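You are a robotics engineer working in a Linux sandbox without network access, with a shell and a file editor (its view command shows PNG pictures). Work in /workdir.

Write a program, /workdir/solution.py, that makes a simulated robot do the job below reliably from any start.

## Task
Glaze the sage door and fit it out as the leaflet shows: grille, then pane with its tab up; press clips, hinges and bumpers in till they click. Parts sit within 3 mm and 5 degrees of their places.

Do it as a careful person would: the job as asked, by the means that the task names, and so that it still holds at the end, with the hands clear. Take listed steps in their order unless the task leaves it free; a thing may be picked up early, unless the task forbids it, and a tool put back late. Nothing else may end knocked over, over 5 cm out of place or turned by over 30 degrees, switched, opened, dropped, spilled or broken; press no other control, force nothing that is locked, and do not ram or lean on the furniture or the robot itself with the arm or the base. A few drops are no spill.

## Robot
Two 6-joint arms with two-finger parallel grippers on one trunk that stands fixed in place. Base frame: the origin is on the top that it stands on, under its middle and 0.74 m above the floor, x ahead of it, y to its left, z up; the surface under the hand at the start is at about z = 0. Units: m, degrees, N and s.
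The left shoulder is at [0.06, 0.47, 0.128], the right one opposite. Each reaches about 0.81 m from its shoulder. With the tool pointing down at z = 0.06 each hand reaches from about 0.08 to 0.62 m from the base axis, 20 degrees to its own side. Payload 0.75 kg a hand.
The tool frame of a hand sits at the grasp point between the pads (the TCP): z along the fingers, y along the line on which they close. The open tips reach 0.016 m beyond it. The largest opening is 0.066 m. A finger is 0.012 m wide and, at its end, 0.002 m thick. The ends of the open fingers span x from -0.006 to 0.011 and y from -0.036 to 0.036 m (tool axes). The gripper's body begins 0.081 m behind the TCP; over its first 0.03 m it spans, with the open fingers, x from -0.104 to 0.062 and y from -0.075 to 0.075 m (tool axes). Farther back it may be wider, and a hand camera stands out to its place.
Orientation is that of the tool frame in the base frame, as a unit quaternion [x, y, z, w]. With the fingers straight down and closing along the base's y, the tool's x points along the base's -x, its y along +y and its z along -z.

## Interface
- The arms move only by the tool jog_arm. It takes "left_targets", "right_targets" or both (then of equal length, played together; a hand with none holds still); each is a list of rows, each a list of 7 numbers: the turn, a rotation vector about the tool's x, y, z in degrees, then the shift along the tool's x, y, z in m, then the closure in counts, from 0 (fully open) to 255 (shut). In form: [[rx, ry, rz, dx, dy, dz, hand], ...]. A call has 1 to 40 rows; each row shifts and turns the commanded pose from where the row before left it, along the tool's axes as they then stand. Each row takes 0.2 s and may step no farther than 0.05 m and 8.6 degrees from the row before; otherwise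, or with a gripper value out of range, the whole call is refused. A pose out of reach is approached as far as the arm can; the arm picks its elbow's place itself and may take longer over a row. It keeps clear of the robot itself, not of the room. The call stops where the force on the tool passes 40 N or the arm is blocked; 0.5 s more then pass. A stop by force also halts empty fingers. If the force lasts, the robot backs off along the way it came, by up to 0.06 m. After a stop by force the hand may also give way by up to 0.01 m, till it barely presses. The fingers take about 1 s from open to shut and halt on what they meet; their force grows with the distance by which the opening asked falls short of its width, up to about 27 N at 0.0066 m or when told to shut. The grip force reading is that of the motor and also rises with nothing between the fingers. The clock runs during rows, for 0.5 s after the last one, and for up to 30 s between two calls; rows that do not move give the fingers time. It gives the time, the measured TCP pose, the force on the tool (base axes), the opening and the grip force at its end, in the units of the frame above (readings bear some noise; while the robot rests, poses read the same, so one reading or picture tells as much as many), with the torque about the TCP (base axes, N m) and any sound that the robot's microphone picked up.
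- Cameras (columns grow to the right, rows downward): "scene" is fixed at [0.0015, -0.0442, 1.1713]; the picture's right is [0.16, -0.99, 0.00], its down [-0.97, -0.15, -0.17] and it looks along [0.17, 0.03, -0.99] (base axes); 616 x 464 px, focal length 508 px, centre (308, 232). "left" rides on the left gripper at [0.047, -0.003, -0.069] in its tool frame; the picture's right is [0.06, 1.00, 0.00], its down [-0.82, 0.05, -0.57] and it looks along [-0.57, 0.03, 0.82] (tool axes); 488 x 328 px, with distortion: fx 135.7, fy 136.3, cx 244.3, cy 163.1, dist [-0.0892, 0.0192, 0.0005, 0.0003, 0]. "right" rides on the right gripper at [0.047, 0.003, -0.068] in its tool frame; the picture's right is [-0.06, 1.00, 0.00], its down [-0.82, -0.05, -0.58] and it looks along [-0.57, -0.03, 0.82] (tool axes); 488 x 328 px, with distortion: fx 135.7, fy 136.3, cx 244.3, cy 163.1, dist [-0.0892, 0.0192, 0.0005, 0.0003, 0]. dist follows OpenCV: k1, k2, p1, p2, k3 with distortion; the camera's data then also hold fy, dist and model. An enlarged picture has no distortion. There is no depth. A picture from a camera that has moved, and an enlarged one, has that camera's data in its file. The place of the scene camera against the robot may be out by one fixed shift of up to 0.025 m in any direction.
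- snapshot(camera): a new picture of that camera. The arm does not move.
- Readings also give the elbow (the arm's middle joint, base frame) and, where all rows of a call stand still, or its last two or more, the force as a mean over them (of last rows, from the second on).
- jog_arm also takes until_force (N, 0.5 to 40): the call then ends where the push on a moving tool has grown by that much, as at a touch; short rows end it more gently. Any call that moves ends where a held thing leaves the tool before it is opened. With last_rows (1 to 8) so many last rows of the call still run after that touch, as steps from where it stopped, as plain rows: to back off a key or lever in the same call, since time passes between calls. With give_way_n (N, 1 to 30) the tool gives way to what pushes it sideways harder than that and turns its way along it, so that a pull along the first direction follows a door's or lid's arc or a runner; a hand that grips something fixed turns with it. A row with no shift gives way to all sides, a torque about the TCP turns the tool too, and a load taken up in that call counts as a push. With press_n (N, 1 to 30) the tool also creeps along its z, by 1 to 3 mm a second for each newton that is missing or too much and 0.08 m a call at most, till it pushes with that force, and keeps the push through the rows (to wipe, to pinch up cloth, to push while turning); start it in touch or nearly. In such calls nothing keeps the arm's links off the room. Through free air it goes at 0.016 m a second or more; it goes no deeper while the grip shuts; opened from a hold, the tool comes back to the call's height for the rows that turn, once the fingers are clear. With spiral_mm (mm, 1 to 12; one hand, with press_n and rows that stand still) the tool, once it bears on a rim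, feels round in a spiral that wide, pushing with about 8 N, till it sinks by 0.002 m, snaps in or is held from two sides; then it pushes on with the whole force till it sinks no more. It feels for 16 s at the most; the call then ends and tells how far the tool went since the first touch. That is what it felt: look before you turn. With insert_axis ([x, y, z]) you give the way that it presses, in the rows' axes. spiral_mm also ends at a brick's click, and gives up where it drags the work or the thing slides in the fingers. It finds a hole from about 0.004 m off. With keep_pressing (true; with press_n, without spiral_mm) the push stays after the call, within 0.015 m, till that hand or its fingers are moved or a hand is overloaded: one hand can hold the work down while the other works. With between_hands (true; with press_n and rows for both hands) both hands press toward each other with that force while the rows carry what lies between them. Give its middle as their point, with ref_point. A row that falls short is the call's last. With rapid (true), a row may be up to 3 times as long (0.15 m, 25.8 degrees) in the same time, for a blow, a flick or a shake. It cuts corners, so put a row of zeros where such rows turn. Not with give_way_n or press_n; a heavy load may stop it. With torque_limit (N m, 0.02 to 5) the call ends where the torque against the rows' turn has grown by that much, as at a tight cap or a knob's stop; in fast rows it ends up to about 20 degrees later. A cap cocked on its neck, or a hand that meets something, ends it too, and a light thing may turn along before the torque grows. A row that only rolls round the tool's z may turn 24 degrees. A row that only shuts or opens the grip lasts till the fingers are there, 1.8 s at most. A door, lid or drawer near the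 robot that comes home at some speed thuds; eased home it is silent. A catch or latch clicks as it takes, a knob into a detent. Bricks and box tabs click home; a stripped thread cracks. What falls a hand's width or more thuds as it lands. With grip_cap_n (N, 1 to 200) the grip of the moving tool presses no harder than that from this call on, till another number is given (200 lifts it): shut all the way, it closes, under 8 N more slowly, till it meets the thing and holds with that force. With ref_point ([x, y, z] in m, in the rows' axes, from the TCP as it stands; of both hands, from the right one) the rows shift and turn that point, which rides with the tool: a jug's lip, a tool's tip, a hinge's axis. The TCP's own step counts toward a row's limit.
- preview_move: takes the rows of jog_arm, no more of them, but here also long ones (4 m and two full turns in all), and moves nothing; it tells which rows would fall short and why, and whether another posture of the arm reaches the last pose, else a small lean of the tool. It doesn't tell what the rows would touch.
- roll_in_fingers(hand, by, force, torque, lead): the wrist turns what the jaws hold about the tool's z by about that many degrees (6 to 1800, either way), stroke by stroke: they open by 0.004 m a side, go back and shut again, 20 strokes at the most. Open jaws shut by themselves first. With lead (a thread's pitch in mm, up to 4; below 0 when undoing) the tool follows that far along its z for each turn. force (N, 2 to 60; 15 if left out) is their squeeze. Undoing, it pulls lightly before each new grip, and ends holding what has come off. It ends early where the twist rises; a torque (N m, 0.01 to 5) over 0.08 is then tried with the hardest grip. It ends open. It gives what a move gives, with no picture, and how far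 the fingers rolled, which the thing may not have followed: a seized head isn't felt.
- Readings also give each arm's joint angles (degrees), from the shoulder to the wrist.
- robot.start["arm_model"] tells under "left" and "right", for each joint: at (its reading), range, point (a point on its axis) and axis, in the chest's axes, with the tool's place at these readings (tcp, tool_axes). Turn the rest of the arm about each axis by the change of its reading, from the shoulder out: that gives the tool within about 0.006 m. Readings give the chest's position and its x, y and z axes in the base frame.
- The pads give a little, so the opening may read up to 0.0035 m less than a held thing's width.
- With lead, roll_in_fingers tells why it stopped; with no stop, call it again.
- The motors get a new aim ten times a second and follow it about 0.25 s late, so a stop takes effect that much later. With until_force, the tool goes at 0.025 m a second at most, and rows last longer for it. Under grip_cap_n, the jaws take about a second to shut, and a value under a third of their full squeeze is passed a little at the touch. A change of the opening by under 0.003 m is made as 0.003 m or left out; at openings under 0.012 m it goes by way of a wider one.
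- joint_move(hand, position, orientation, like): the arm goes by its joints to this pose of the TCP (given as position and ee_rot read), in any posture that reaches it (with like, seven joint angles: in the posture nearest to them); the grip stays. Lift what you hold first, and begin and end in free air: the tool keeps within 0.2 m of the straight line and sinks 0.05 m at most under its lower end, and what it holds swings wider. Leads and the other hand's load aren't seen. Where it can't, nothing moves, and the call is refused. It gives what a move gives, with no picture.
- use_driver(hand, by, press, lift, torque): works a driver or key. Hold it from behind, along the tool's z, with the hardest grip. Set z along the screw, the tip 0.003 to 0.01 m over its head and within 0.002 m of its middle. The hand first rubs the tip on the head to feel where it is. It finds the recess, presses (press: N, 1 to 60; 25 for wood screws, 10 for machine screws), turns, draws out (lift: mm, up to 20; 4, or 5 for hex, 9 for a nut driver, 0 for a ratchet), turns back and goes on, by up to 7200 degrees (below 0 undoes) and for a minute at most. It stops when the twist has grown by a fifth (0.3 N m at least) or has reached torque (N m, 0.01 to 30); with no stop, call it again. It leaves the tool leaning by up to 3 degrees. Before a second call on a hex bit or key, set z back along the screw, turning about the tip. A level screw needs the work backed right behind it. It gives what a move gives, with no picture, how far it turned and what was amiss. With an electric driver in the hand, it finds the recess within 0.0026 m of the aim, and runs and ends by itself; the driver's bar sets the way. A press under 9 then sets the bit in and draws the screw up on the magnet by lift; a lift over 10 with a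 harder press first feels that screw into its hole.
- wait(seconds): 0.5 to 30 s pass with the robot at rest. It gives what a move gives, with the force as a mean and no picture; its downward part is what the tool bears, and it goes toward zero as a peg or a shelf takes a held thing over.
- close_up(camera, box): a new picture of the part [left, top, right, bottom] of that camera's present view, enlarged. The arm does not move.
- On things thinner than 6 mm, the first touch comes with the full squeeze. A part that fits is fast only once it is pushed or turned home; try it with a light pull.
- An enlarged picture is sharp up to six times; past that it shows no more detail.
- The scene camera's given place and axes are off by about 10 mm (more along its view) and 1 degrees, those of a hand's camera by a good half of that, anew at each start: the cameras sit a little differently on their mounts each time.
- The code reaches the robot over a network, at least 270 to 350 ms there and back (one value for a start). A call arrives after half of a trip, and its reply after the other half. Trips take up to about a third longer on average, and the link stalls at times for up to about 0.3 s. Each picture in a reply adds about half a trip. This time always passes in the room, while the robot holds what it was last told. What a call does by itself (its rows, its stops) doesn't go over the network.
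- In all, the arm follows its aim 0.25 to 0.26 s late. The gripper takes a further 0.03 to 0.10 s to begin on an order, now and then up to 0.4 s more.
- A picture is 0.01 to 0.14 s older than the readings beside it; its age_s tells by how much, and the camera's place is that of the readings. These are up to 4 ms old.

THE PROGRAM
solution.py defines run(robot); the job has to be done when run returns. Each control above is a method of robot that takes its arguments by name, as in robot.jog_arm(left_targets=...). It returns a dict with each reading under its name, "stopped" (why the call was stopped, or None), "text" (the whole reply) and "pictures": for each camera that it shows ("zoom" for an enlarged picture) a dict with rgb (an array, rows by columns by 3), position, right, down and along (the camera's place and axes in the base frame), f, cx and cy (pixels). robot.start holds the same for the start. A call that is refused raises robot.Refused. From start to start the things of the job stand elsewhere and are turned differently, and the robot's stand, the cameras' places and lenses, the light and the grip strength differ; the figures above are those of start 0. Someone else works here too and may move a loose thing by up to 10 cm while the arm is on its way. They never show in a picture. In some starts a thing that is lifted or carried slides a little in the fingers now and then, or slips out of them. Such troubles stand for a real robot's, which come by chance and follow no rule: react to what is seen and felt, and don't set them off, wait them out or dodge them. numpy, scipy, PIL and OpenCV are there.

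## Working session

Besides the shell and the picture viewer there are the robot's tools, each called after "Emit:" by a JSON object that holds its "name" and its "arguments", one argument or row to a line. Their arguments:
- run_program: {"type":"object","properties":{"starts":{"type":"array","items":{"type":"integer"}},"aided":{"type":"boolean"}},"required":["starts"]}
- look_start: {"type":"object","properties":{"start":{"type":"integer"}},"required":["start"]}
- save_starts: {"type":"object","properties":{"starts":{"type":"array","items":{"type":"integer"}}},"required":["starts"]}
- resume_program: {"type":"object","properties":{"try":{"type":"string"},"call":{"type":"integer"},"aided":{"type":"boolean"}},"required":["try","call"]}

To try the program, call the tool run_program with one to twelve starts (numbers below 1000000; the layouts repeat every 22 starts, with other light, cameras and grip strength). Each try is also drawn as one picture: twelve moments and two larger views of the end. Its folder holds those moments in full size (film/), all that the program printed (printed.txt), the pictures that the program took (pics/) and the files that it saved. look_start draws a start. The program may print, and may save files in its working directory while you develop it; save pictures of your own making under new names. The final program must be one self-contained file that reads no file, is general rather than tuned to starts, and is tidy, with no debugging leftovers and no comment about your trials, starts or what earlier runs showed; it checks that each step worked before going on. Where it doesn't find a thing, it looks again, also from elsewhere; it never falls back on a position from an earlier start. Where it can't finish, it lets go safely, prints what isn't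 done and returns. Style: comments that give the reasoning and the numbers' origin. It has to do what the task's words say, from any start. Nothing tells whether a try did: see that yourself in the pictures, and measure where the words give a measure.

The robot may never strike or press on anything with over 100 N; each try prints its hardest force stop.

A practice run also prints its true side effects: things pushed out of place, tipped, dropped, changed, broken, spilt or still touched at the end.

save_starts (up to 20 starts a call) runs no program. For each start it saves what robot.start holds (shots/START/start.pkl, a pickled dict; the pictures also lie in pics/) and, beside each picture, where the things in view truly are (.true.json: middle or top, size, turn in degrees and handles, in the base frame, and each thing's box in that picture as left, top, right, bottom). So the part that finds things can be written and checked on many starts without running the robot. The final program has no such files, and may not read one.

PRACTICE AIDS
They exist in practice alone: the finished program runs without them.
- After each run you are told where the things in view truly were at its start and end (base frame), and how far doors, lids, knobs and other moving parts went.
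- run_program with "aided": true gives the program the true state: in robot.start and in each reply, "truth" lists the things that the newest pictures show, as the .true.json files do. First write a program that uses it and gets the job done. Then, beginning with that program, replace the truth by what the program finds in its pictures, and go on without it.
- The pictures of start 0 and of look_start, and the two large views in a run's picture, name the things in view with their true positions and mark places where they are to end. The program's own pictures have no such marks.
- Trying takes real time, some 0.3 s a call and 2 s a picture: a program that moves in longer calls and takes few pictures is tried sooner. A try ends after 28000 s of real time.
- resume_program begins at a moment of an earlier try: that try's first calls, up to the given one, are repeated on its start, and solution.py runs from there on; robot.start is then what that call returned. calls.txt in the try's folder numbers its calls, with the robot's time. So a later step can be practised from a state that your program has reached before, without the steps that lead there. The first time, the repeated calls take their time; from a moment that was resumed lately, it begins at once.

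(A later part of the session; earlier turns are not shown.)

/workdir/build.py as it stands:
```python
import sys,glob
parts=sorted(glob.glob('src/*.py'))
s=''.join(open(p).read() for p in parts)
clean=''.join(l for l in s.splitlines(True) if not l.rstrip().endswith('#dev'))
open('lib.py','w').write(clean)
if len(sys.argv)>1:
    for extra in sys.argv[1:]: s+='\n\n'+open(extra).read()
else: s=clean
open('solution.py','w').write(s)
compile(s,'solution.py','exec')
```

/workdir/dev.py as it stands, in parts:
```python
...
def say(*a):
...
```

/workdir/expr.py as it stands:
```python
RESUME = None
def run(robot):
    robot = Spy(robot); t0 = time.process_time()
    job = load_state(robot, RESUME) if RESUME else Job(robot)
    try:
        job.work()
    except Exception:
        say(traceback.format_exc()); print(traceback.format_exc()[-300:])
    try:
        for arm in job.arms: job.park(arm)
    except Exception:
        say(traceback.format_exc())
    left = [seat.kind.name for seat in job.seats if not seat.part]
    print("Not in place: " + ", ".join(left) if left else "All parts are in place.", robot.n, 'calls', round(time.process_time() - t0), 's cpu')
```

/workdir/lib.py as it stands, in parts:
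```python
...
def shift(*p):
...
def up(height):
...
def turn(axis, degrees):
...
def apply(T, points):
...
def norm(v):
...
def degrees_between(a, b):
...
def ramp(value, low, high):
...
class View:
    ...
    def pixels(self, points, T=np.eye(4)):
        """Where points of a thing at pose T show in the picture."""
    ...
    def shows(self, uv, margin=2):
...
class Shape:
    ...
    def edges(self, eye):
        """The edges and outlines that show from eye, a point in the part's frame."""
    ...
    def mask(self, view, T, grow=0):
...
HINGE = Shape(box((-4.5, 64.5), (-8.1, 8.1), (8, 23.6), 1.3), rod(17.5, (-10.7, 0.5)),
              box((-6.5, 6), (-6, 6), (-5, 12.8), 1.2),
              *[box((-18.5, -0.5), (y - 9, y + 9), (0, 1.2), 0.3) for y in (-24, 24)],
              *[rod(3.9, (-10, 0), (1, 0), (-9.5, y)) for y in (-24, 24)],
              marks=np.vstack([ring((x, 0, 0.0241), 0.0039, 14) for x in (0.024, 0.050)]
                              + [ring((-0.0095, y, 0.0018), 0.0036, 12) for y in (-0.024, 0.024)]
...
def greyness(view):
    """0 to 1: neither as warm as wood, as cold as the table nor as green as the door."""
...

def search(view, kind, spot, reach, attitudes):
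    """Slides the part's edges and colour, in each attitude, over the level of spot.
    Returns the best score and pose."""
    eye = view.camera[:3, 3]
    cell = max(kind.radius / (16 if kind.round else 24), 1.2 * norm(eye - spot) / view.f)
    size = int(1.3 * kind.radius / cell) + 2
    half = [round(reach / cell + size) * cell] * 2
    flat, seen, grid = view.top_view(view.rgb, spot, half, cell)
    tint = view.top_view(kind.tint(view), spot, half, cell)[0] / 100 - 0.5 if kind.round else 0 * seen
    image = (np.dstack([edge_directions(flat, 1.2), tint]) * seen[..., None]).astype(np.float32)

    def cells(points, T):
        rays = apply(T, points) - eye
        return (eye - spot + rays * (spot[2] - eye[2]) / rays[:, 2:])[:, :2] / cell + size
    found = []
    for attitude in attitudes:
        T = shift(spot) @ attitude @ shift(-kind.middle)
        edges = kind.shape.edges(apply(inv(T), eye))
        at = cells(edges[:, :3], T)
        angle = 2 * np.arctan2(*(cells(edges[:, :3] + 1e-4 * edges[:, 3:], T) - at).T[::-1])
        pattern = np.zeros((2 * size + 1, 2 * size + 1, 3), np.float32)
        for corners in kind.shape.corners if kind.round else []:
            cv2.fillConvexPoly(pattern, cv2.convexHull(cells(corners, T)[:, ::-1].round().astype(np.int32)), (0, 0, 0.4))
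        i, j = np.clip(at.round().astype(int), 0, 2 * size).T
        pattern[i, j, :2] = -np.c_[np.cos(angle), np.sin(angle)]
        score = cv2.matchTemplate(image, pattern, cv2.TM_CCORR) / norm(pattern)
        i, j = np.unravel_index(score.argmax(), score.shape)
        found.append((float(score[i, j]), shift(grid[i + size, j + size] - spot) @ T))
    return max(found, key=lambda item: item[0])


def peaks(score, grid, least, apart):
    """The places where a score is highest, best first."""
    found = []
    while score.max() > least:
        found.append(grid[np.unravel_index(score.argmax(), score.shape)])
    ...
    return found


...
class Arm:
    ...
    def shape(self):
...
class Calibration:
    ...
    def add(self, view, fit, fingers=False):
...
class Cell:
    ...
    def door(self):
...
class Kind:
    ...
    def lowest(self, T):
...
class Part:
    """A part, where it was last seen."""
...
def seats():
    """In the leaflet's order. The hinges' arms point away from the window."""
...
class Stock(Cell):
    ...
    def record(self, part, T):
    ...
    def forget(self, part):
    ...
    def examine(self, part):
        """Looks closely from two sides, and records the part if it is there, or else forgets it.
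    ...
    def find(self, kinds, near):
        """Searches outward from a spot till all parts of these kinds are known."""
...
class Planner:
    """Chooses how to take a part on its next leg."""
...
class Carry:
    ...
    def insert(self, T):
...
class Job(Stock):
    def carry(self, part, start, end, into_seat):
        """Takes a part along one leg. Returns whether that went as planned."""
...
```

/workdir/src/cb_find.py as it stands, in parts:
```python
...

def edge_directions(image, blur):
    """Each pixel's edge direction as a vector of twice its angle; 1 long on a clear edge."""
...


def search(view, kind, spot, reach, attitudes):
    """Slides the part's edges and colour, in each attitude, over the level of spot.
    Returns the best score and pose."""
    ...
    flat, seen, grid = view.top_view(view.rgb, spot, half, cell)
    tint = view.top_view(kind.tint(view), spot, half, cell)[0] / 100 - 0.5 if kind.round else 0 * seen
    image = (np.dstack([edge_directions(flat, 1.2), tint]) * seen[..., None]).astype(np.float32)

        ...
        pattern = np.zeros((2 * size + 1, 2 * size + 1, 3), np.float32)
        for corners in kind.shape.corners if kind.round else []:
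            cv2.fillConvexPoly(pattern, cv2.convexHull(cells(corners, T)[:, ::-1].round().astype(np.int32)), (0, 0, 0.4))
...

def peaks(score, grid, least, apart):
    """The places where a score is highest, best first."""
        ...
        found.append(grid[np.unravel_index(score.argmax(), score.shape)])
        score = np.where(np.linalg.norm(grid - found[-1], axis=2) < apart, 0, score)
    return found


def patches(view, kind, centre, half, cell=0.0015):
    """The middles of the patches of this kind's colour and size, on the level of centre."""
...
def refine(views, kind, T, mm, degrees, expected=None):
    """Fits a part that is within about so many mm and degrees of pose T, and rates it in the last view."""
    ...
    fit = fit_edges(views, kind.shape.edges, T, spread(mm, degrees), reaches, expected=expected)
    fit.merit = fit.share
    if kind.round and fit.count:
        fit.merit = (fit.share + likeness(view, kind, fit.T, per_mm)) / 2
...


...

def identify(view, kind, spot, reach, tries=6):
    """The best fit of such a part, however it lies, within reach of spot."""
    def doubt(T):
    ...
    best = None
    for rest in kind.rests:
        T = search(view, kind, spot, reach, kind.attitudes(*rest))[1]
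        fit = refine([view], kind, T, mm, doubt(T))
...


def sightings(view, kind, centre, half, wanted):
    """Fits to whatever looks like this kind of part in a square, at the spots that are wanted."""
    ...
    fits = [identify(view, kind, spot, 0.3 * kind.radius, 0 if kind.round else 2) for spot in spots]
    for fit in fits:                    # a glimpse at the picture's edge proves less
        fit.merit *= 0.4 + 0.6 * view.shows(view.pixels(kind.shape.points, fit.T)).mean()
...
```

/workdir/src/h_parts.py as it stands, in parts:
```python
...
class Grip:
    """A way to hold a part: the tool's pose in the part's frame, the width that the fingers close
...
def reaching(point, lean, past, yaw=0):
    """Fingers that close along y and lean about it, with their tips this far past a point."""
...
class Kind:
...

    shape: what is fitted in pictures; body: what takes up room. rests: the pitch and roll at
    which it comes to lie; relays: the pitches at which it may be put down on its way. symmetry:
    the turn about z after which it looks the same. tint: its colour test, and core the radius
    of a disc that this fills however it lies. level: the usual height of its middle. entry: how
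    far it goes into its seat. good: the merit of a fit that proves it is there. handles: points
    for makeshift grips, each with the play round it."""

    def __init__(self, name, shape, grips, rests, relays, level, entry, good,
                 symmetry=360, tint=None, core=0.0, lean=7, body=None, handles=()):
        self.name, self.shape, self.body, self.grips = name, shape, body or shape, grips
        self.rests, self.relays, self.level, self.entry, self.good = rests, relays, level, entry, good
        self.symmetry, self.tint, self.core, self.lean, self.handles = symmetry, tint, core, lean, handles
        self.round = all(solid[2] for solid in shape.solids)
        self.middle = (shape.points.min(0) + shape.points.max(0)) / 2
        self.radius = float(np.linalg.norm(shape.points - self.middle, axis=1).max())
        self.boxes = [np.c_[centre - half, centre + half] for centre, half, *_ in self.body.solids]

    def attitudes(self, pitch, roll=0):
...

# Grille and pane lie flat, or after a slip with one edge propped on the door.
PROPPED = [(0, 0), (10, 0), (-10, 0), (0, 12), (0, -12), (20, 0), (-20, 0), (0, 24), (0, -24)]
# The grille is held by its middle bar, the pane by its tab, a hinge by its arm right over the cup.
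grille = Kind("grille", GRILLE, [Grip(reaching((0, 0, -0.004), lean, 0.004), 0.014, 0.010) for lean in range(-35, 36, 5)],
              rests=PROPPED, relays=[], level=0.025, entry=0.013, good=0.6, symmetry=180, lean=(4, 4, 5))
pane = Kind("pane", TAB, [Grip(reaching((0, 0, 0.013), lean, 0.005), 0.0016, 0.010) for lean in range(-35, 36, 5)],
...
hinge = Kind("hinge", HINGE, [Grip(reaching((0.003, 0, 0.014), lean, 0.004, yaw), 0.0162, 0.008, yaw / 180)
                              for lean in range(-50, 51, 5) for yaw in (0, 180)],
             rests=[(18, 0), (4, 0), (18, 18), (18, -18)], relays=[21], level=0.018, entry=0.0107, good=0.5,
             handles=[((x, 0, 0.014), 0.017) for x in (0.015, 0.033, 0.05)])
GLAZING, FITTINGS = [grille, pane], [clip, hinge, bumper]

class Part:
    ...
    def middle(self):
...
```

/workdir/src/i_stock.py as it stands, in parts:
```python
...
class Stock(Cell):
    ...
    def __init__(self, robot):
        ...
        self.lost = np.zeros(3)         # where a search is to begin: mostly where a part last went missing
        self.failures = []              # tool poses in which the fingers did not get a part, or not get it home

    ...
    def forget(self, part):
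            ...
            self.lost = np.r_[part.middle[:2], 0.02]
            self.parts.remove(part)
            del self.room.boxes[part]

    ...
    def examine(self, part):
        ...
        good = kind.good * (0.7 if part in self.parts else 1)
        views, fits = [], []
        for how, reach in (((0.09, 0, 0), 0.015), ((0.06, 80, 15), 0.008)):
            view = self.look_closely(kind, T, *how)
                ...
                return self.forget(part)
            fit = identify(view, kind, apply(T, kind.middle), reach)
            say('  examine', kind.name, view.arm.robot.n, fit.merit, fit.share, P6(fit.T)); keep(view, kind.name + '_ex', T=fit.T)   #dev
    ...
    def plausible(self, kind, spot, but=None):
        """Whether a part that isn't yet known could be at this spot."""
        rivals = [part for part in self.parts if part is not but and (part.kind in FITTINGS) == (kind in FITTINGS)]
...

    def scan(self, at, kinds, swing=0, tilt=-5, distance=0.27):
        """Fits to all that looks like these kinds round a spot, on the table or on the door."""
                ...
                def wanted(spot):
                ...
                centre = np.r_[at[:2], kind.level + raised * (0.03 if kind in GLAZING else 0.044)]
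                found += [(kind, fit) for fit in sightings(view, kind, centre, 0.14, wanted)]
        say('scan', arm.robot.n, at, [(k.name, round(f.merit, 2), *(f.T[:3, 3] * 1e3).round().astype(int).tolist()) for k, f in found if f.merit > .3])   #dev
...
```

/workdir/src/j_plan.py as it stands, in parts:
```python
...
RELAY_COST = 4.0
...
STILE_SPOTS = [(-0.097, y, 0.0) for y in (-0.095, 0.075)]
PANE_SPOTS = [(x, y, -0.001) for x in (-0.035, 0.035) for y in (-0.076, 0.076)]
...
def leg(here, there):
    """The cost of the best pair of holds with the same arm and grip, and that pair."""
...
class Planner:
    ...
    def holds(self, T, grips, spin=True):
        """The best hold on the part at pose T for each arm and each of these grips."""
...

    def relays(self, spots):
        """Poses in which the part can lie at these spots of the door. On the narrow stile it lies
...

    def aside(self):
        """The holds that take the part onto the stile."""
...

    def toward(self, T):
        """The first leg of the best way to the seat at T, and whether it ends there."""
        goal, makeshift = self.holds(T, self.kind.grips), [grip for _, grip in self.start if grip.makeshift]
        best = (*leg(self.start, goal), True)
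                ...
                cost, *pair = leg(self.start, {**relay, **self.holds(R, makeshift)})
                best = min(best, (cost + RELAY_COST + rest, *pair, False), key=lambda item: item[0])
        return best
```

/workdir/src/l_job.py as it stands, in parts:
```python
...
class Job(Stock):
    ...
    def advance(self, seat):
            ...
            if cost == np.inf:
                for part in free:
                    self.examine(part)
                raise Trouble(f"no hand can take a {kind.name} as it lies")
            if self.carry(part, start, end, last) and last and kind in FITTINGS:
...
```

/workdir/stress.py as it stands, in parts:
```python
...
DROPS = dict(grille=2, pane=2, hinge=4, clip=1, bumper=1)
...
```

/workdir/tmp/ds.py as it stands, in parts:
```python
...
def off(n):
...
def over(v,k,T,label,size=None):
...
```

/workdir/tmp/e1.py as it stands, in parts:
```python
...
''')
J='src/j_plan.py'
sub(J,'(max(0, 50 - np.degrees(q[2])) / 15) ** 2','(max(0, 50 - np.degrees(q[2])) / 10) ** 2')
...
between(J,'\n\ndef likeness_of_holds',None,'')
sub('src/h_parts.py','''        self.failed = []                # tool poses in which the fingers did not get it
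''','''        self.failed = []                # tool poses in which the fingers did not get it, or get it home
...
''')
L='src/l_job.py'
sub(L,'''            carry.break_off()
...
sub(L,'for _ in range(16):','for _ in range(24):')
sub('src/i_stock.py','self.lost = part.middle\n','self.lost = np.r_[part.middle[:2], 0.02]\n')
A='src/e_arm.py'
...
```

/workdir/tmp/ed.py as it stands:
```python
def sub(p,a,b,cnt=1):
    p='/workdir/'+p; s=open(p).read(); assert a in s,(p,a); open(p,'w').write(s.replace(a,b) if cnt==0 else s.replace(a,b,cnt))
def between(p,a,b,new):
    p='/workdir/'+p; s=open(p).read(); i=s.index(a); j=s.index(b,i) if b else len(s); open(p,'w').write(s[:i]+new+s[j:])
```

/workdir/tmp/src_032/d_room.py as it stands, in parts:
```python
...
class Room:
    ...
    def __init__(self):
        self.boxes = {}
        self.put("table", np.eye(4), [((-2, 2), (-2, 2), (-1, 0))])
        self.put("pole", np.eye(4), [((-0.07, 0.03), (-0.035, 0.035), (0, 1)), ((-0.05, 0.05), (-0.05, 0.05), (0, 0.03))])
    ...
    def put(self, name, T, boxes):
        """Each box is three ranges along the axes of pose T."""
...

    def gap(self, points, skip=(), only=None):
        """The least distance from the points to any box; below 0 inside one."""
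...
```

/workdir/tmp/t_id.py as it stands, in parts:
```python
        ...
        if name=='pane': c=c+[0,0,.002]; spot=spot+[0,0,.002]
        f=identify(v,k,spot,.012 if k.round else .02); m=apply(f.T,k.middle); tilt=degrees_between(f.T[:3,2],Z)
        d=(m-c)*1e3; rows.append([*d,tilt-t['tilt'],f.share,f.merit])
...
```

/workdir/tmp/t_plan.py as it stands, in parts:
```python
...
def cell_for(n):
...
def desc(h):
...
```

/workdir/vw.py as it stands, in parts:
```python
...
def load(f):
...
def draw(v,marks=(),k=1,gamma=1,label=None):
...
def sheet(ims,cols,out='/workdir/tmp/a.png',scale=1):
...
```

```bash
cd /workdir && cp -r src tmp/src_035 && python3 - <<'EOF'
import sys; sys.path.insert(0,'tmp')
from ed import *
# --- finding
sub('src/cb_find.py','''def identify(view, kind, spot, reach, tries=6):
    """The best fit of such a part, however it lies, within reach of spot."""''','''def identify(view, kind, fallen, spot, reach, tries=6):
    """The best fit of such a part within reach of spot, however it may lie."""''')
sub('src/cb_find.py','for rest in kind.rests:\n        T = search','for rest in kind.rests + kind.tumbles * fallen:\n        T = search')
between('src/cb_find.py','def sightings(','    for fit in fits: ','''def sightings(view, kind, fallen, centre, half, wanted):
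    """Fits to whatever looks like this kind of part in a square, at the spots that are wanted."""
    if kind.core:
        spots = [spot for spot in patches(view, kind, centre, half) if wanted(spot)][:10]
    else:
        # Too shiny or too thin for a patch. Each tile is searched as it looks from the camera.
        count = round(half / kind.radius)
        tiles = (np.mgrid[:count, :count, :1].reshape(3, -1).T * 2 + (1 - count, 1 - count, 0)) * half / count
        scores, places = [0.0], [centre]
        for tile, rest in itertools.product(tiles, kind.rests[:1] + kind.tumbles * fallen):
            score, T = search(view, kind, centre + tile, half / count, kind.attitudes(*rest))
            if score > 2 and wanted(apply(T, kind.middle)):
                scores.append(score / 10 + refine([view], kind, T, 5, kind.lean).merit)
                places.append(apply(T, kind.middle))
        spots = peaks(np.array(scores), np.array(places), 0, 0.3 * kind.radius)[:2]
    fits = [identify(view, kind, fallen, spot, 0.3 * kind.radius, 0 if kind.round else 2) for spot in spots]
''')
sub('src/cb_find.py','np.linalg.norm(grid - found[-1], axis=2)','np.linalg.norm(grid - found[-1], axis=-1)')
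# --- kinds
between('src/h_parts.py','    shape: what is fitted','        self.round = all','''    shape: what is fitted in pictures; body: what takes up room. rests: the pitch and roll at
    which it is laid out; tumbles: those at which it may also lie after a fall. relays: the
    pitches at which it may be put down on its way. symmetry: the turn about z after which it
    looks the same. tint: its colour test, and core the radius of a disc that this fills however
    it lies. level: the usual height of its middle. entry: how far it goes into its seat. good:
    the merit of a fit that proves it is there. lean: the degrees by which a search may miss its
    attitude. handles: points for makeshift grips, each with the play round it."""

    def __init__(self, name, shape, grips, rests, relays, level, entry, good,
                 tumbles=(), symmetry=360, tint=None, core=0.0, lean=7, body=None, handles=()):
        self.name, self.shape, self.body, self.grips = name, shape, body or shape, grips
        self.rests, self.tumbles, self.relays = rests, list(tumbles), relays
        self.level, self.entry, self.good, self.symmetry = level, entry, good, symmetry
        self.tint, self.core, self.lean, self.handles = tint, core, lean, handles
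''')
sub('src/h_parts.py','''# Grille and pane lie flat, or after a slip with one edge propped on the door.
PROPPED = [(0, 0), (10, 0)''','''# After a slip, grille and pane may lie with one edge propped on the door. A hinge may lean on
# something at any angle, or lie on one wing and its arm, or on its back.
TUMBLED = [(-20, 0), (-42, 0), (38, 0), (55, 0), (0, 180),
           *[(pitch, side * roll) for pitch, roll in ((20, 40), (15, 62), (20, 85), (0, 139)) for side in (-1, 1)]]
PROPPED = [(10, 0)''')
sub('src/h_parts.py','rests=PROPPED, relays=[]','rests=[(0, 0)], tumbles=PROPPED, relays=[]',0)
sub('src/h_parts.py','(18, -18)], relays=[21],','(18, -18)], tumbles=TUMBLED, relays=[21],')
sub('src/h_parts.py','''GLAZING, FITTINGS = [grille''','''# A hinge that has tumbled is taken by the edges of its upper wing, so that the hand can roll it back.
WING_GRIPS = [Grip(reaching((-0.0095, side * 0.027, 0.0006), side * lean, 0.004, 90) @ turn(Z, spin), 0, 0.016)
              for side in (-1, 1) for lean in range(30, 151, 10) for spin in (0, 180)]
GLAZING, FITTINGS = [grille''')
# --- stock
sub('src/i_stock.py','''        self.failures = []  ''','''        self.strayed = set()            # the kinds of which a part has gone missing, so that it may have fallen
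        self.failures = []  ''')
sub('src/i_stock.py','''            self.parts.remove(part)
''','''            self.strayed.add(part.kind)
            self.parts.remove(part)
''')
sub('src/i_stock.py','fit = identify(view, kind, apply(T, kind.middle), reach)','fit = identify(view, kind, kind in self.strayed, apply(T, kind.middle), reach)')
sub('src/i_stock.py','''                found += [(kind, fit) for fit in sightings(view, kind, centre, 0.14, wanted)]''','''                fallen = kind in self.strayed and norm(at - self.lost) < 0.2
                found += [(kind, fit) for fit in sightings(view, kind, fallen, centre, 0.14, wanted)]''')
between('src/i_stock.py','        """Whether a part that isn\'t yet known','    def scan','''        """Whether a part that isn't yet known could be at this spot. Larger parts have bits and
        shadows that look like smaller ones."""
        rivals = [part for part in self.parts if part is not but and part.kind.radius >= kind.radius
                  and (part.kind in FITTINGS) == (kind in FITTINGS)]
        return (self.room.gap(spot, only=["pole", "arms' feet", "leaflet"]) > 0.002
                and self.room.gap(spot, only=rivals) > 0.003)

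''')
sub('src/i_stock.py','''        views, fits = [], []
''','''        if kind in GLAZING:             # the table reaches 0.2 m beyond the glazing, and the wall is beyond that
            self.room.fence_walls(T[1, 3] + 0.17)
        views, fits = [], []
''')
sub('src/d_room.py','''        self.boxes = {}
''','''        self.boxes, self.left = {}, 0.0
        self.fence_walls(0.62)
''')
sub('src/d_room.py','''    def gap(self''','''    def fence_walls(self, left):
        """Walls stand beyond the table's far and left edges. The left one may turn out to be farther off."""
        self.left = max(self.left, left)
        self.put("walls", np.eye(4), [((0.74, 2), (-2, 2), (0, 2)), ((-2, 2), (self.left, 2), (0, 2))])

    def gap(self''')
EOF
python3 build.py; cat > tmp/t_h4.py <<'EOF'
import sys; sys.path.insert(0,'/workdir')
from tmp.ds import *
import re,time
cases={'112':(442,0),'117':(558,0),'115':(624,0),'118':(479,1),'78':(482,0),'79':(494,1),'114':(533,0)}
ims=[]
for s,(n,i) in cases.items():
    fs=[f for f in sorted(glob.glob(f'runs/035_start{s}/v*_scan.pkl'),key=lambda f:int(re.search(r'/v(\d+)',f).group(1))) if int(re.search(r'/v(\d+)',f).group(1))>=n]
    v=load(fs[0]); c=np.array([t for t in v.d['truth'] if t['name']=='press-in hinge'][i]['centre'])
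    t0=time.time(); at=v.d['at']
    fits=sightings(v,hinge,True,np.r_[at[:2],0.018+0.044*(c[2]>.04)],0.14,lambda s:True)
    print(s,round(time.time()-t0,1),c*1e3,[(round(f.merit,2),(apply(f.T,hinge.middle)*1e3).round(),round(degrees_between(f.T[:3,2],Z))) for f in fits])
    f=max(fits,key=lambda f:f.merit)
    ims.append(over(v,hinge,f.T,f'{s} {f.merit:.2f} t{degrees_between(f.T[:3,2],Z):.0f}',260))
sheet(ims,4)
EOF
python3 tmp/t_h4.py; cat tmp/t_sv.py
```

```text
112 22.7 [286. 103.  67.] [(np.float64(0.65), array([286., 104.,  64.]), 179), (np.float64(0.42), array([216.,  15.,  70.]), 63)]
117 23.1 [172. -99.  19.] [(np.float64(0.62), array([174., -98.,  19.]), 138), (np.float64(0.51), array([202.,  98.,  16.]), 85)]
115 22.6 [369. -47.  67.] [(np.float64(0.41), array([204.,  81.,  64.]), 36), (np.float64(0.57), array([264.,  46.,  68.]), 90)]
118 22.9 [497. -32.  24.] [(np.float64(0.49), array([540.,  47.,  17.]), 96), (np.float64(0.43), array([474.,  52.,   8.]), 36)]
78 23.6 [408.  94.  43.] [(np.float64(0.52), array([414.,  12.,  60.]), 83), (np.float64(0.45), array([357., 181.,  51.]), 77)]
79 24.3 [335. -82.  64.] [(np.float64(0.47), array([208.,  25.,  69.]), 10), (np.float64(0.71), array([334., -80.,  65.]), 22)]
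114 23.7 [280.  23.  64.] [(np.float64(0.67), array([279.,  22.,  62.]), 22), (np.float64(0.43), array([217., 105.,  72.]), 85)]
from ds import *
import time
for name in sys.argv[1:]:
  k=K[name]; TP=[]; FP=[]; t0=time.time(); ims=[]
  for n in range(22,44):
    tr=[np.array(t['centre'])+off(n) for t in truths(n,name)]; best=[0]*len(tr); D=door(n); fp=[]
    room=Room(); foot=D@shift(JIG_HALF[0]+.02,-.04,-DOOR_TOP)
    for i,v in enumerate(loads(f'data/{n}/v*survey.pkl')):
        if (i<3)!=(name in('pane','grille')): continue
        hide_door(v,D)
        wanted=lambda p: room.gap([p],['table'])>0 and v.shows(v.pixels(p))
        for f in sightings(v,k,v.d['at']*[1,1,0]+[0,0,dict(pane=.038,grille=.025,hinge=.018).get(name,.013)],.14,wanted):
            p=apply(f.T,k.middle); d=[norm((p-t)[:2]) for t in tr]
            if min(d)<.012: j=int(np.argmin(d)); best[j]=max(best[j],f.merit)
            else: fp.append((f.merit,n,over(v,k,f.T,f'{n} {f.merit:.2f}',120)))
    TP+=best; FP+=fp
    print(name,n,np.array(best),'false',np.array(sorted([f[0] for f in fp])[::-1][:4])) if min(best)<max([0]+[f[0] for f in fp])+.05 else 0
  print(name,'true',np.percentile(TP,[0,2,10,50,90]),'false',len(FP),np.percentile([0]+[f[0] for f in FP],[50,90,98,100]),'s/start',(time.time()-t0)/22,flush=True)
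  if FP: sheet([f[2] for f in sorted(FP,key=lambda f:-f[0])[:14]],14,out=f'tmp/fp_{name}.png')
```

View /workdir/tmp/a.png

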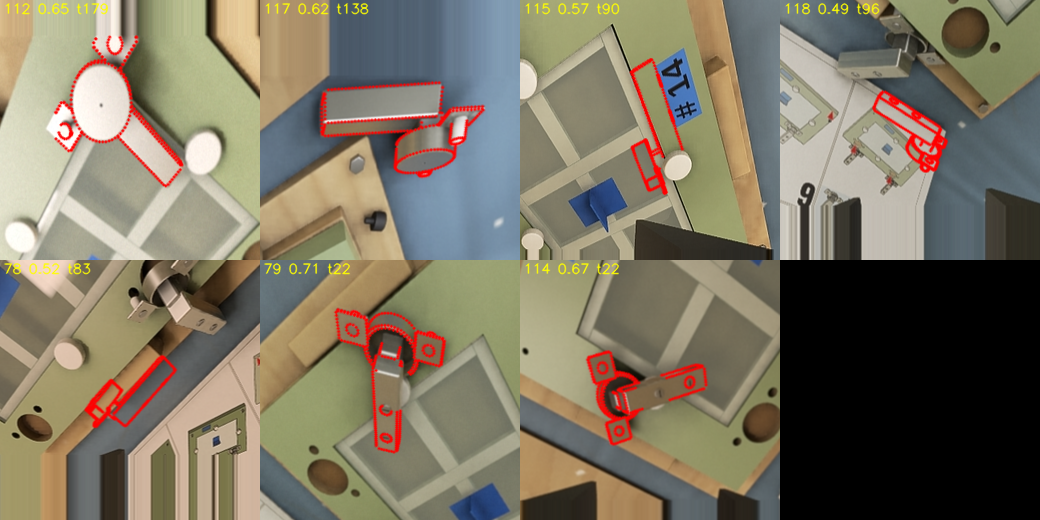

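```bash
cd /workdir && cat > tmp/t_h5.py <<'EOF'
import sys; sys.path.insert(0,'/workdir')
from tmp.ds import *
import re
vals=[]; ims=[]
def metal(view):
    r, g, b = cv2.split(np.log(cv2.GaussianBlur(view.rgb, (0, 0), 0.8) + 10))
    return ramp(r - b, 0.55, 0.42) * ramp(r - b, -0.32, -0.2) * np.maximum(ramp(g - r, 0.02, -0.01), ramp(g - b, 0.2, 0.1))
for f in sorted(glob.glob('runs/03[235]*/v*hinge_ex.pkl'))[::3]:
    v=load(f); m=(HINGE.mask(v,v.d['T'])>0)&(v.hidden==0)
    if m.sum()<500: continue
    sh=refine([v],hinge,v.d['T'],1,1).share
    if sh<.65: continue
    vals.append((greyness(v)[m].mean(),metal(v)[m].mean(),metal(v)[~m&(v.hidden==0)].mean(),f))
a=np.array([x[:3] for x in vals]); print(len(a)); print(np.percentile(a,[0,2,10,50,90],axis=0))
for x in sorted(vals,key=lambda x:x[1])[:3]:
    v=load(x[3]); ims+=[draw(v),(metal(v)*255).astype(np.uint8)]
for f in ('runs/035_start115/v624_scan.pkl','runs/035_start78/v482_scan.pkl','runs/035_start118/v479_scan.pkl'):
    v=load(f); ims+=[draw(v),(metal(v)*255).astype(np.uint8)]
sheet(ims,4,scale=.6)
EOF
python3 tmp/t_h5.py
```

```text
68
[[0.19 0.75 0.39]
 [0.3  0.85 0.42]
 [0.44 0.9  0.47]
 [0.85 0.99 0.67]
 [0.98 1.   0.9 ]]
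```

View /workdir/tmp/a.png

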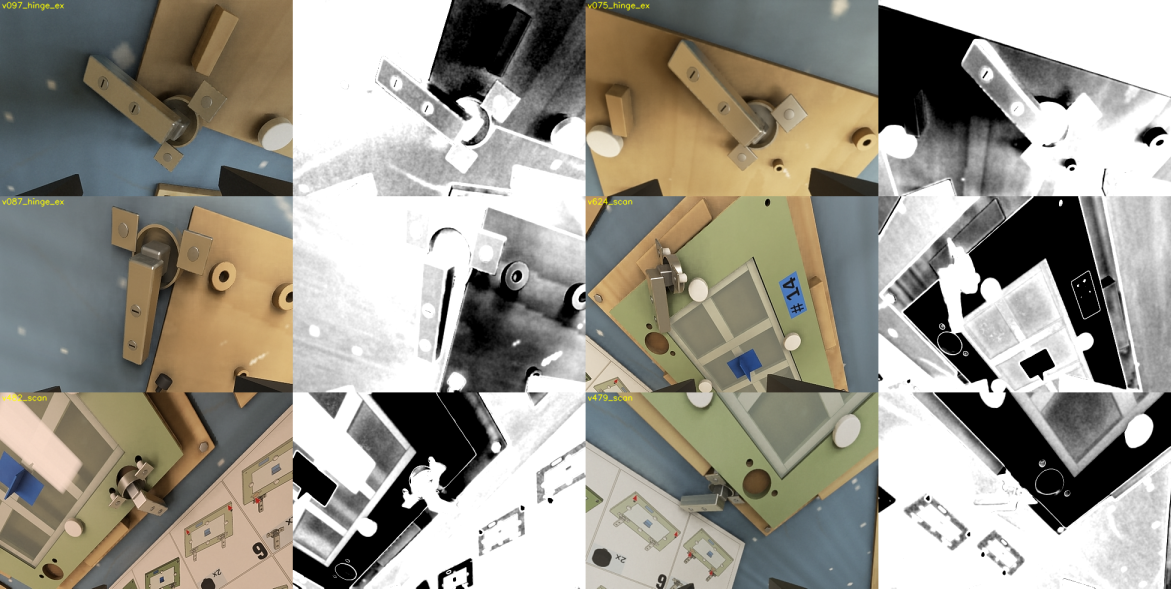

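```bash
cd /workdir && cat > tmp/t_h6.py <<'EOF'
import sys; sys.path.insert(0,'/workdir')
import os; os.environ['OMP_NUM_THREADS']='1'
from tmp.ds import *
import lib,re,time
cv2.setNumThreads(1)
mode=sys.argv[1]
def metal(view):
    r, g, b = cv2.split(np.log(cv2.GaussianBlur(view.rgb, (0, 0), 0.8) + 10))
    return ramp(r - b, 0.55, 0.42) * ramp(r - b, -0.2, -0.08) * np.maximum(ramp(g - r, 0.02, -0.01), ramp(g - b, 0.2, 0.1))
src=open('lib.py').read(); a=src.index('def search(view, kind'); b=src.index('def peaks(')
code=src[a:b].replace('if kind.round else 0 * seen','').replace('if kind.round else []','').replace('kind.tint(view)','view.tint').replace('/ 100 - 0.5','/ 100 - OFF')
lib.OFF=float(sys.argv[2]); exec(code,lib.__dict__)
fn={'grey':greyness,'metal':metal}[mode]
cases={'112':(442,0,1),'117':(558,0,2),'115':(624,0,3),'118':(479,1,3),'78':(482,0,3),'114':(533,0,1)}
for s,(n,i,count) in cases.items():
    fs=[f for f in sorted(glob.glob(f'runs/035_start{s}/v*_scan.pkl'),key=lambda f:int(re.search(r'/v(\d+)',f).group(1))) if int(re.search(r'/v(\d+)',f).group(1))>=n]
    c=np.array([t for t in load(fs[0]).d['truth'] if t['name']=='press-in hinge'][i]['centre'])
    for v in [v for v in map(load,fs[:25]) if abs(v.d['at']-c)[:2].max()<.12 and v.shows(v.pixels(c),25)][:count]:
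        at=v.d['at']; v.tint=100*fn(v)
        fits=sightings(v,hinge,True,np.r_[at[:2],0.018+0.044*(c[2]>.04)],0.14,lambda s:True)
        print(mode,s,v.name,[('HIT' if norm((apply(f.T,hinge.middle)-c)[:2])<.012 else 'no',round(float(f.merit),2),round(degrees_between(f.T[:3,2],Z)),round(float(v.tint[HINGE.mask(v,f.T)>0].mean()))) for f in fits],flush=True)
EOF
(python3 tmp/t_h6.py grey 0.7 > tmp/o1.txt 2>&1 &); python3 tmp/t_h6.py metal 0.8 > tmp/o2.txt 2>&1; sleep 15; cat tmp/o1.txt tmp/o2.txt
```

```text
grey 112 v442_scan [('HIT', 0.65, 179, 95), ('no', 0.5, 58, 93)]
grey 117 v558_scan [('HIT', 0.62, 138, 79), ('no', 0.35, 86, 65)]
grey 117 v564_scan [('HIT', 0.75, 135, 62), ('no', 0.37, 58, 96)]
grey 115 v624_scan [('HIT', 0.72, 62, 90), ('no', 0.4, 64, 79)]
grey 115 v626_scan [('HIT', 0.74, 63, 93), ('no', 0.53, 57, 90)]
grey 115 v632_scan [('HIT', 0.72, 63, 97), ('no', 0.42, 15, 90)]
grey 118 v479_scan [('no', 0.42, 176, 99), ('no', 0.43, 19, 96)]
grey 118 v481_scan [('no', 0.44, 76, 91), ('no', 0.41, 9, 96)]
grey 118 v630_scan [('HIT', 0.65, 36, 90), ('no', 0.35, 83, 98)]
grey 78 v482_scan [('no', 0.51, 93, 99), ('no', 0.51, 42, 95)]
grey 78 v484_scan [('no', 0.5, 93, 100), ('no', 0.48, 33, 99)]
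grey 78 v623_scan [('HIT', 0.75, 52, 92), ('no', 0.39, 39, 100)]
metal 112 v442_scan [('HIT', 0.65, 179, 99), ('no', 0.42, 63, 83)]
metal 117 v558_scan [('HIT', 0.62, 138, 95), ('no', 0.34, 43, 72)]
metal 117 v564_scan [('HIT', 0.75, 135, 93), ('no', 0.46, 141, 1)]
metal 115 v624_scan [('HIT', 0.72, 62, 96), ('no', 0.4, 66, 80)]
metal 115 v626_scan [('HIT', 0.74, 63, 97), ('no', 0.45, 176, 78)]
metal 115 v632_scan [('HIT', 0.72, 63, 98), ('no', 0.43, 91, 94)]
metal 118 v479_scan [('no', 0.48, 95, 96), ('no', 0.48, 175, 98)]
metal 118 v481_scan [('no', 0.47, 79, 99), ('HIT', 0.79, 40, 94)]
metal 118 v630_scan [('HIT', 0.65, 36, 95), ('no', 0.37, 151, 98)]
metal 78 v482_scan [('HIT', 0.76, 51, 92), ('no', 0.51, 93, 100)]
metal 78 v484_scan [('HIT', 0.74, 52, 91), ('no', 0.5, 93, 100)]
metal 78 v623_scan [('HIT', 0.75, 52, 95), ('no', 0.42, 88, 73)]
```

```bash
cd /workdir && python3 - <<'EOF'
import sys; sys.path.insert(0,'tmp')
from ed import *
sub('src/cb_find.py','''def edge_directions(''','''def steeliness(view):
    """Steel mirrors what is round it, so this only counts against full wood, table and door colours."""
    r, g, b = cv2.split(np.log(cv2.GaussianBlur(view.rgb, (0, 0), 0.8) + 10))
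    return 70 * ramp(r - b, 0.55, 0.42) * ramp(b - r, 0.2, 0.08) * np.maximum(ramp(g - r, 0.02, -0.01), ramp(g - b, 0.2, 0.1))


def edge_directions(''')
sub('src/cb_find.py','/ 100 - 0.5 if kind.round else 0 * seen','/ 100 - 0.5 if kind.tint else 0 * seen')
sub('src/cb_find.py','for corners in kind.shape.corners if kind.round else []:','for corners in kind.shape.corners if kind.tint else []:')
sub('src/cb_find.py','''    fit.merit = fit.share
''','''    fit.merit = fit.share * (1 if fit.T[2, 2] > 0.7 else 0.85)      # on its side, a hinge fits any straight edge a little
''')
sub('src/h_parts.py','''level=0.018, entry=0.0107, good=0.5,
''','''level=0.018, entry=0.0107, good=0.5, tint=steeliness,
''')
sub('tmp/t_sv.py','sightings(v,k,v.d','sightings(v,k,False,v.d')
EOF
python3 build.py; cat tmp/t_id.py; sed -i 's/identify(v,k,/identify(v,k,False,/' tmp/t_id.py; cd tmp; export OMP_NUM_THREADS=1; cd ..; (python3 tmp/t_sv.py hinge > tmp/o1.txt 2>&1 &) ; python3 tmp/t_id.py pane 2>&1 | tail -5;  python3 tmp/t_id.py hinge 2>&1 | tail -8; python3 tmp/t_sv.py pane grille | tail; cat tmp/o1.txt
```

```text
from ds import *
import time
name=sys.argv[1]; k=K[name]; rng=np.random.default_rng(0); ims=[]; rows=[]; t0=time.time()
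for n in range(22,44):
    for v in loads(f'data/{n}/v*_{name}*.pkl'):
        t=v.d['truth']; c=np.array(t['centre'])+off(n); spot=c+rng.uniform(-.004,.004,3)*[1,1,1.5]
        if name in ('clip','bumper','hinge'): hide_door(v,door(n))
        if name=='pane': c=c+[0,0,.002]; spot=spot+[0,0,.002]
        f=identify(v,k,spot,.012 if k.round else .02); m=apply(f.T,k.middle); tilt=degrees_between(f.T[:3,2],Z)
        d=(m-c)*1e3; rows.append([*d,tilt-t['tilt'],f.share,f.merit])
        if norm(d[:2])>(6 if k.round else 8) or abs(d[2])>(3.5 if k.round else 6) or abs(tilt-t['tilt'])>7 or f.merit<.5:
            ims.append(over(v,k,f.T,f"{n}{v.name[-2:]} {tilt:.0f}/{t['tilt']} m{f.merit:.2f} z{d[2]:.0f}",160 if k.round else None))
rows=np.array(rows); print(len(rows),'bad',len(ims),'s each',(time.time()-t0)/len(rows)); print(np.percentile(rows,[0,2,10,50,90,98,100],axis=0))
if ims: sheet(ims[:48],8 if k.round else 5,out=f'tmp/{name}.png',scale=1 if k.round else .6)
 [-3.54 -0.92 -1.79  0.18  0.94  0.94]
 [-1.03 -0.11 -0.58  0.53  0.99  0.99]
 [ 2.72  1.29  0.28  1.66  1.    1.  ]
 [ 3.25  1.47  0.54  2.59  1.    1.  ]
 [ 3.96  1.78  0.76  2.75  1.    1.  ]]
88 bad 0 s each 0.6775505136359822
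[[-2.65 -3.09 -5.08 -5.06  0.57  0.57]
 [-2.45 -2.2  -1.96 -4.95  0.59  0.59]
 [-1.5  -0.98 -0.71 -2.38  0.64  0.64]
 [ 1.12 -0.07  0.55 -0.61  0.72  0.72]
 [ 2.68  0.87  1.6   0.92  0.78  0.78]
 [ 3.38  2.2   2.4   1.73  0.81  0.81]
 [ 4.01  3.21  3.57  5.51  0.83  0.83]]
pane 26 [0] false []
pane 40 [0] false []
pane true [0.   0.   0.92 0.99 1.  ] false 0 [0. 0. 0. 0.] s/start 0.13966455242850564
grille 30 [0] false [0.47 0.15 0.1 ]
grille true [0.   0.27 0.71 0.77 0.84] false 31 [0.26 0.46 0.49 0.5 ] s/start 0.9539777040481567
```

```bash
cd /workdir && sleep 100; cat tmp/o1.txt; python3 - <<'EOF'
import sys; sys.path.insert(0,'tmp')
from ed import *
between('src/j_plan.py','    def relays(self, spots):','    def aside(self):','''    def relays(self, spots, roll=0):
        """Poses in which the part can be put down at these spots of the door. On the narrow stile
        it lies crosswise, so that it can only roll along it."""
        poses = []
        for spot in spots:
            for pitch in self.kind.relays:
                for yaw in [0] if pitch == 0 else (0, 180) if spot in STILE_SPOTS else range(0, 360, 45):
                    T = turn(Z, yaw) @ turn(Y, pitch) @ turn(X, roll) @ shift(-self.kind.middle)
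                    poses.append(self.cell.door @ shift(spot) @ shift(0, 0, -self.kind.lowest(T)) @ T)
        others = [part for part in self.cell.parts if part is not self.part and part.kind in FITTINGS]
        return [T for T in poses if self.cell.room.gap(apply(T, self.kind.body.points), only=others) > 0.012
                and norm(apply(T, self.kind.middle) - self.part.middle) > 0.01 * (degrees_between(T[:3, 2], self.part.T[:3, 2]) < 20)]

''')
sub('src/j_plan.py','''    def toward(self, T):
        """The first leg of the best way to the seat at T, and whether it ends there."""
''','''    def righting(self):
        """The holds that roll a tumbled hinge back as far as the hand can. Let go within about
        70 degrees of upright, it settles upright; from its back, that takes two goes."""
        start, best = self.holds(self.part.T, WING_GRIPS), leg({}, {})
        for roll in (0, 25, -25, 50, -50, 130, -130):
            if abs(roll) < degrees_between(self.part.T[:3, 2], Z) - 25:
                for T in self.relays(PANE_SPOTS, roll):
                    cost, *pair = leg(start, self.holds(T, {grip for _, grip in start}))
                    best = min(best, (cost + abs(roll) / 15, *pair), key=lambda item: item[0])
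        return best

    def toward(self, T):
        """The first leg of the best way to the seat at T, and whether it ends there."""
''')
sub('src/j_plan.py','''                best = min(best, (cost + RELAY_COST + rest, *pair, False), key=lambda item: item[0])
''','''                best = min(best, (cost + RELAY_COST + rest, *pair, False), key=lambda item: item[0])
        if self.kind is hinge and best[0] > 3 * RELAY_COST:
            cost, *pair = self.righting()
            best = min(best, (cost + 2.5 * RELAY_COST, *pair, False), key=lambda item: item[0])
''')
sub('src/l_job.py','''                for part in free:
                    self.examine(part)
''','''                for other in [other for other in self.parts if not other.seat]:      # itself, or what seems to hem it in
                    if any(norm(other.middle - part.middle) < 0.06 for part in free):
                        self.examine(other)
''')
EOF
python3 build.py; cat tmp/t_plan.py | head -30
```

```text
import sys,time; sys.path[:0]=['/workdir/tmp']
from ds import *
class Rb: pass
def cell_for(n):
    S=pickle.load(open(f'/workdir/data/{n}/state.pkl','rb')); r=Rb(); r.start=S['start']; c=Stock(r)
    for a,d in zip(c.arms,S['arms']): vars(a).update(d)
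    c.calibration.door=S['door']; c.fence_door()
    L=truths(n,'leaflet')
    if L: c.fence_leaflet(shift(*L[0]['centre'][:2],0)@turn(Z,L[0]['yaw']+90)@shift(-.104,0,0),.225)
    else: c.fence_leaflet(c.door @ shift(JIG_HALF[0] + 0.016, -0.04, -DOOR_TOP), 0.31)
    return c
def parts_for(n,c):
    for kind in GLAZING+FITTINGS:
        for f in sorted(glob.glob(f'/workdir/data/{n}/v*_{kind.name}*a.pkl')):
            v=load(f); at=np.array(v.d['truth']['centre'])+off(n)
            if kind in FITTINGS and at[2]<.03: hide_door(v,c.door)
            fit=identify(v,kind,at,.012); c.record(Part(kind,fit.T),fit.T)
def desc(h):
    if h is None: return None
    H=h.T@h.grip.pose; t=degrees_between(H[:3,2],-Z)*(1 if H[2,0]<0 else -1)
    return f"{h.arm.side[0]} t{t:.0f} c{h.cost:.1f}"+(' stem' if h.grip.cost==4 else ' MK%.1f'%h.grip.cost if h.grip.makeshift else '')
if __name__=='__main__':
  for n in map(int,sys.argv[1:]):
    c=cell_for(n)
    try: P=pickle.load(open(f'/workdir/data/{n}/parts.pkl','rb')); [c.record(Part(globals()[k],T),T) for k,T in P]
    except FileNotFoundError:
        parts_for(n,c); pickle.dump([(p.kind.name,p.T) for p in c.parts],open(f'/workdir/data/{n}/parts.pkl','wb'))
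    t0=time.time(); out=f'L{n-22}: '
    for p in c.parts:
        if p.kind in FITTINGS and c.over_door(p.middle):
```

```bash
cd /workdir && cat > tmp/t_h7.py <<'EOF'
import sys; sys.path[:0]=['/workdir/tmp','/workdir']
from t_plan import *
rng=np.random.default_rng(1)
for n in (22,25,30):
    c=cell_for(n)
    for s in c.seats[:6]:
        p=Part(s.kind,c.door@s.T); c.record(p,p.T); p.seat=s; s.part=p
    for att in ((0,139),(0,-139),(0,180),(0,180),(20,85),(15,-62),(55,0),(-42,0)):
        on=rng.random()<.5
        at=apply(c.door,(rng.uniform(-.05,.05),rng.choice([-.07,.07]),0)) if on else np.array([rng.uniform(.15,.45),c.door[1,3]-rng.uniform(.25,.35),0.0])
        T=turn(Z,rng.uniform(0,360))@turn(Y,att[0])@turn(X,att[1])@shift(-hinge.middle); T=shift(at)@up(-hinge.lowest(T))@T
        p=Part(hinge,T); c.record(p,T); t0=time.time()
        cost,a,b,last=Planner(c,p).toward(c.door@c.seats[6].T)
        print(n,att,'door' if on else 'table',round(cost,1),desc(a),desc(b),b and round(degrees_between(b.T[:3,2],Z)),last,round(time.time()-t0,1),flush=True)
        c.forget(p)
EOF
OMP_NUM_THREADS=1 python3 tmp/t_h7.py; cat tmp/o1.txt
```

```text
22 (0, 139) table inf None None None True 2.2
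22 (0, -139) door inf None None None True 2.4
22 (0, 180) table 23.6 r t-30 c1.3 MK0.0 r t29 c3.6 MK0.0 127 False 2.5
22 (0, 180) door 22.8 l t30 c0.6 MK0.0 l t-29 c3.6 MK0.0 127 False 3.4
22 (20, 85) door inf None None None True 0.4
22 (15, -62) door inf None None None True 0.3
22 (55, 0) door 1.5 l t-10 c0.2 l t45 c1.3 0 True 0.1
22 (-42, 0) table 6.5 r t17 c1.0 r t-46 c1.3 21 False 1.5
25 (0, 139) table inf None None None True 2.2
25 (0, -139) table inf None None None True 2.1
25 (0, 180) door 22.8 l t-30 c0.6 MK0.0 l t29 c3.6 MK0.0 127 False 3.3
25 (0, 180) table 22.8 r t30 c0.6 MK0.0 r t-29 c3.6 MK0.0 127 False 3.2
25 (20, 85) table inf None None None True 0.4
25 (15, -62) table inf None None None True 0.3
25 (55, 0) table 4.8 r t-30 c0.6 r t4 c0.1 21 False 1.4
25 (-42, 0) table 5.4 r t32 c0.6 r t-31 c0.6 21 False 1.4
30 (0, 139) door inf None None None True 2.1
30 (0, -139) door inf None None None True 2.3
30 (0, 180) table 22.8 r t-30 c0.6 MK0.0 r t29 c3.6 MK0.0 127 False 3.0
30 (0, 180) table 24.4 r t40 c2.4 MK0.0 r t-23 c3.4 MK0.0 127 False 2.6
30 (20, 85) table inf None None None True 0.4
30 (15, -62) table inf None None None True 0.3
30 (55, 0) table 5.8 r t-40 c4.4 r t15 c1.5 0 True 2.1
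30 (-42, 0) door 6.1 r t32 c0.6 r t-31 c0.6 21 False 1.3
```

```bash
cd /workdir && sed -i 's/side \* lean, 0.004, 90)/-side * lean, 0.004, 90)/' src/h_parts.py && python3 build.py && OMP_NUM_THREADS=1 python3 tmp/t_h7.py | grep -v "(55\|(-42"; cat tmp/o1.txt
```

```text
22 (0, 139) table 19.0 r t59 c2.2 MK0.0 r t-58 c5.1 MK0.0 32 False 2.4
22 (0, -139) door 19.3 r t29 c0.5 MK0.0 r t-62 c5.5 MK0.0 53 False 2.5
22 (0, 180) table 24.1 r t30 c1.8 MK0.0 r t-29 c3.6 MK0.0 127 False 2.4
22 (0, 180) door 23.6 r t-30 c1.4 MK0.0 r t29 c3.6 MK0.0 127 False 3.0
22 (20, 85) door 19.7 r t25 c3.5 MK0.0 r t-49 c4.5 MK0.0 32 False 1.7
22 (15, -62) door 16.3 r t35 c2.4 MK0.0 r t-36 c3.9 MK0.0 21 False 0.9
25 (0, 139) table inf None None None True 2.0
25 (0, -139) table 19.1 r t39 c1.0 MK0.0 r t-53 c4.8 MK0.0 53 False 2.3
25 (0, 180) door 22.8 l t-30 c0.6 MK0.0 l t29 c3.6 MK0.0 127 False 3.2
25 (0, 180) table 23.0 r t30 c0.8 MK0.0 r t-29 c3.6 MK0.0 127 False 3.0
25 (20, 85) table 18.5 r t-48 c4.2 MK0.0 r t44 c4.3 MK0.0 21 False 1.6
25 (15, -62) table 16.2 r t35 c2.3 MK0.0 r t-36 c3.9 MK0.0 21 False 1.0
30 (0, 139) door 19.1 r t39 c1.0 MK0.0 r t-53 c4.8 MK0.0 53 False 2.5
30 (0, -139) door 19.1 r t59 c2.3 MK0.0 r t-58 c5.1 MK0.0 32 False 2.5
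30 (0, 180) table 22.8 r t-30 c0.6 MK0.0 r t29 c3.6 MK0.0 127 False 3.0
30 (0, 180) table 23.3 r t30 c1.1 MK0.0 r t-29 c3.6 MK0.0 127 False 2.7
30 (20, 85) table 18.5 r t-48 c4.2 MK0.0 r t44 c4.3 MK0.0 21 False 1.6
30 (15, -62) table 18.7 r t-17 c2.5 MK0.0 r t-49 c4.5 MK0.0 32 False 0.6
```

```bash
cd /workdir && cat > stress2.py <<'EOF'
# ---- tumbled hinges, to practise the righting
_adv = Job.advance
TODO = [3]
def _adv2(s, seat):
    if seat.kind in (clip, bumper) and s.seats.index(seat) not in (3,):
        seat.part = Part(seat.kind, np.eye(4)); return
    if seat.kind is hinge and TODO[0] == 3:
        TODO[0] = 0
        rng = random.Random(int(abs(s.left.robot.start['right_position'][0]) * 1e4))
        for rolls in [(115, -115)] + [(178,)] * (rng.random() < .5):
            best = None
            for part in [p for p in s.parts if p.kind is hinge]:
                if rolls == (178,) and part.T[2, 2] > 0: continue
                P = Planner(s, part); start = P.holds(part.T, WING_GRIPS)
                for roll in rolls:
                    for T in P.relays(PANE_SPOTS, roll):
                        l = leg(start, P.holds(T, {g for _, g in start}))
                        if l[0] < np.inf and (best is None or l[0] < best[0]): best = (*l, part)
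            say('TUMBLE', rolls, best and best[0])
            if best:
                s.carry(best[3], best[1], best[2], False); s.forget(best[3]); s.find([hinge], s.lost)
        DROPS['hinge'] = 3
    return _adv(s, seat)
Job.advance = _adv2
DROPS.update(grille=0, pane=0, hinge=0, clip=0, bumper=0)
EOF
pgrep -fa t_sv; cat tmp/o1.txt; python3 build.py dev.py stress.py stress2.py expr.py
```

```text
(no output)
```

```bash
cd /workdir && for i in $(seq 56); do pgrep -f t_sv.py >/dev/null || break; sleep 10; done; cat tmp/o1.txt
```

```text
hinge true [0.66 0.67 0.74 0.82 0.87] false 312 [0.31 0.42 0.46 0.51] s/start 26.959938753734935
```

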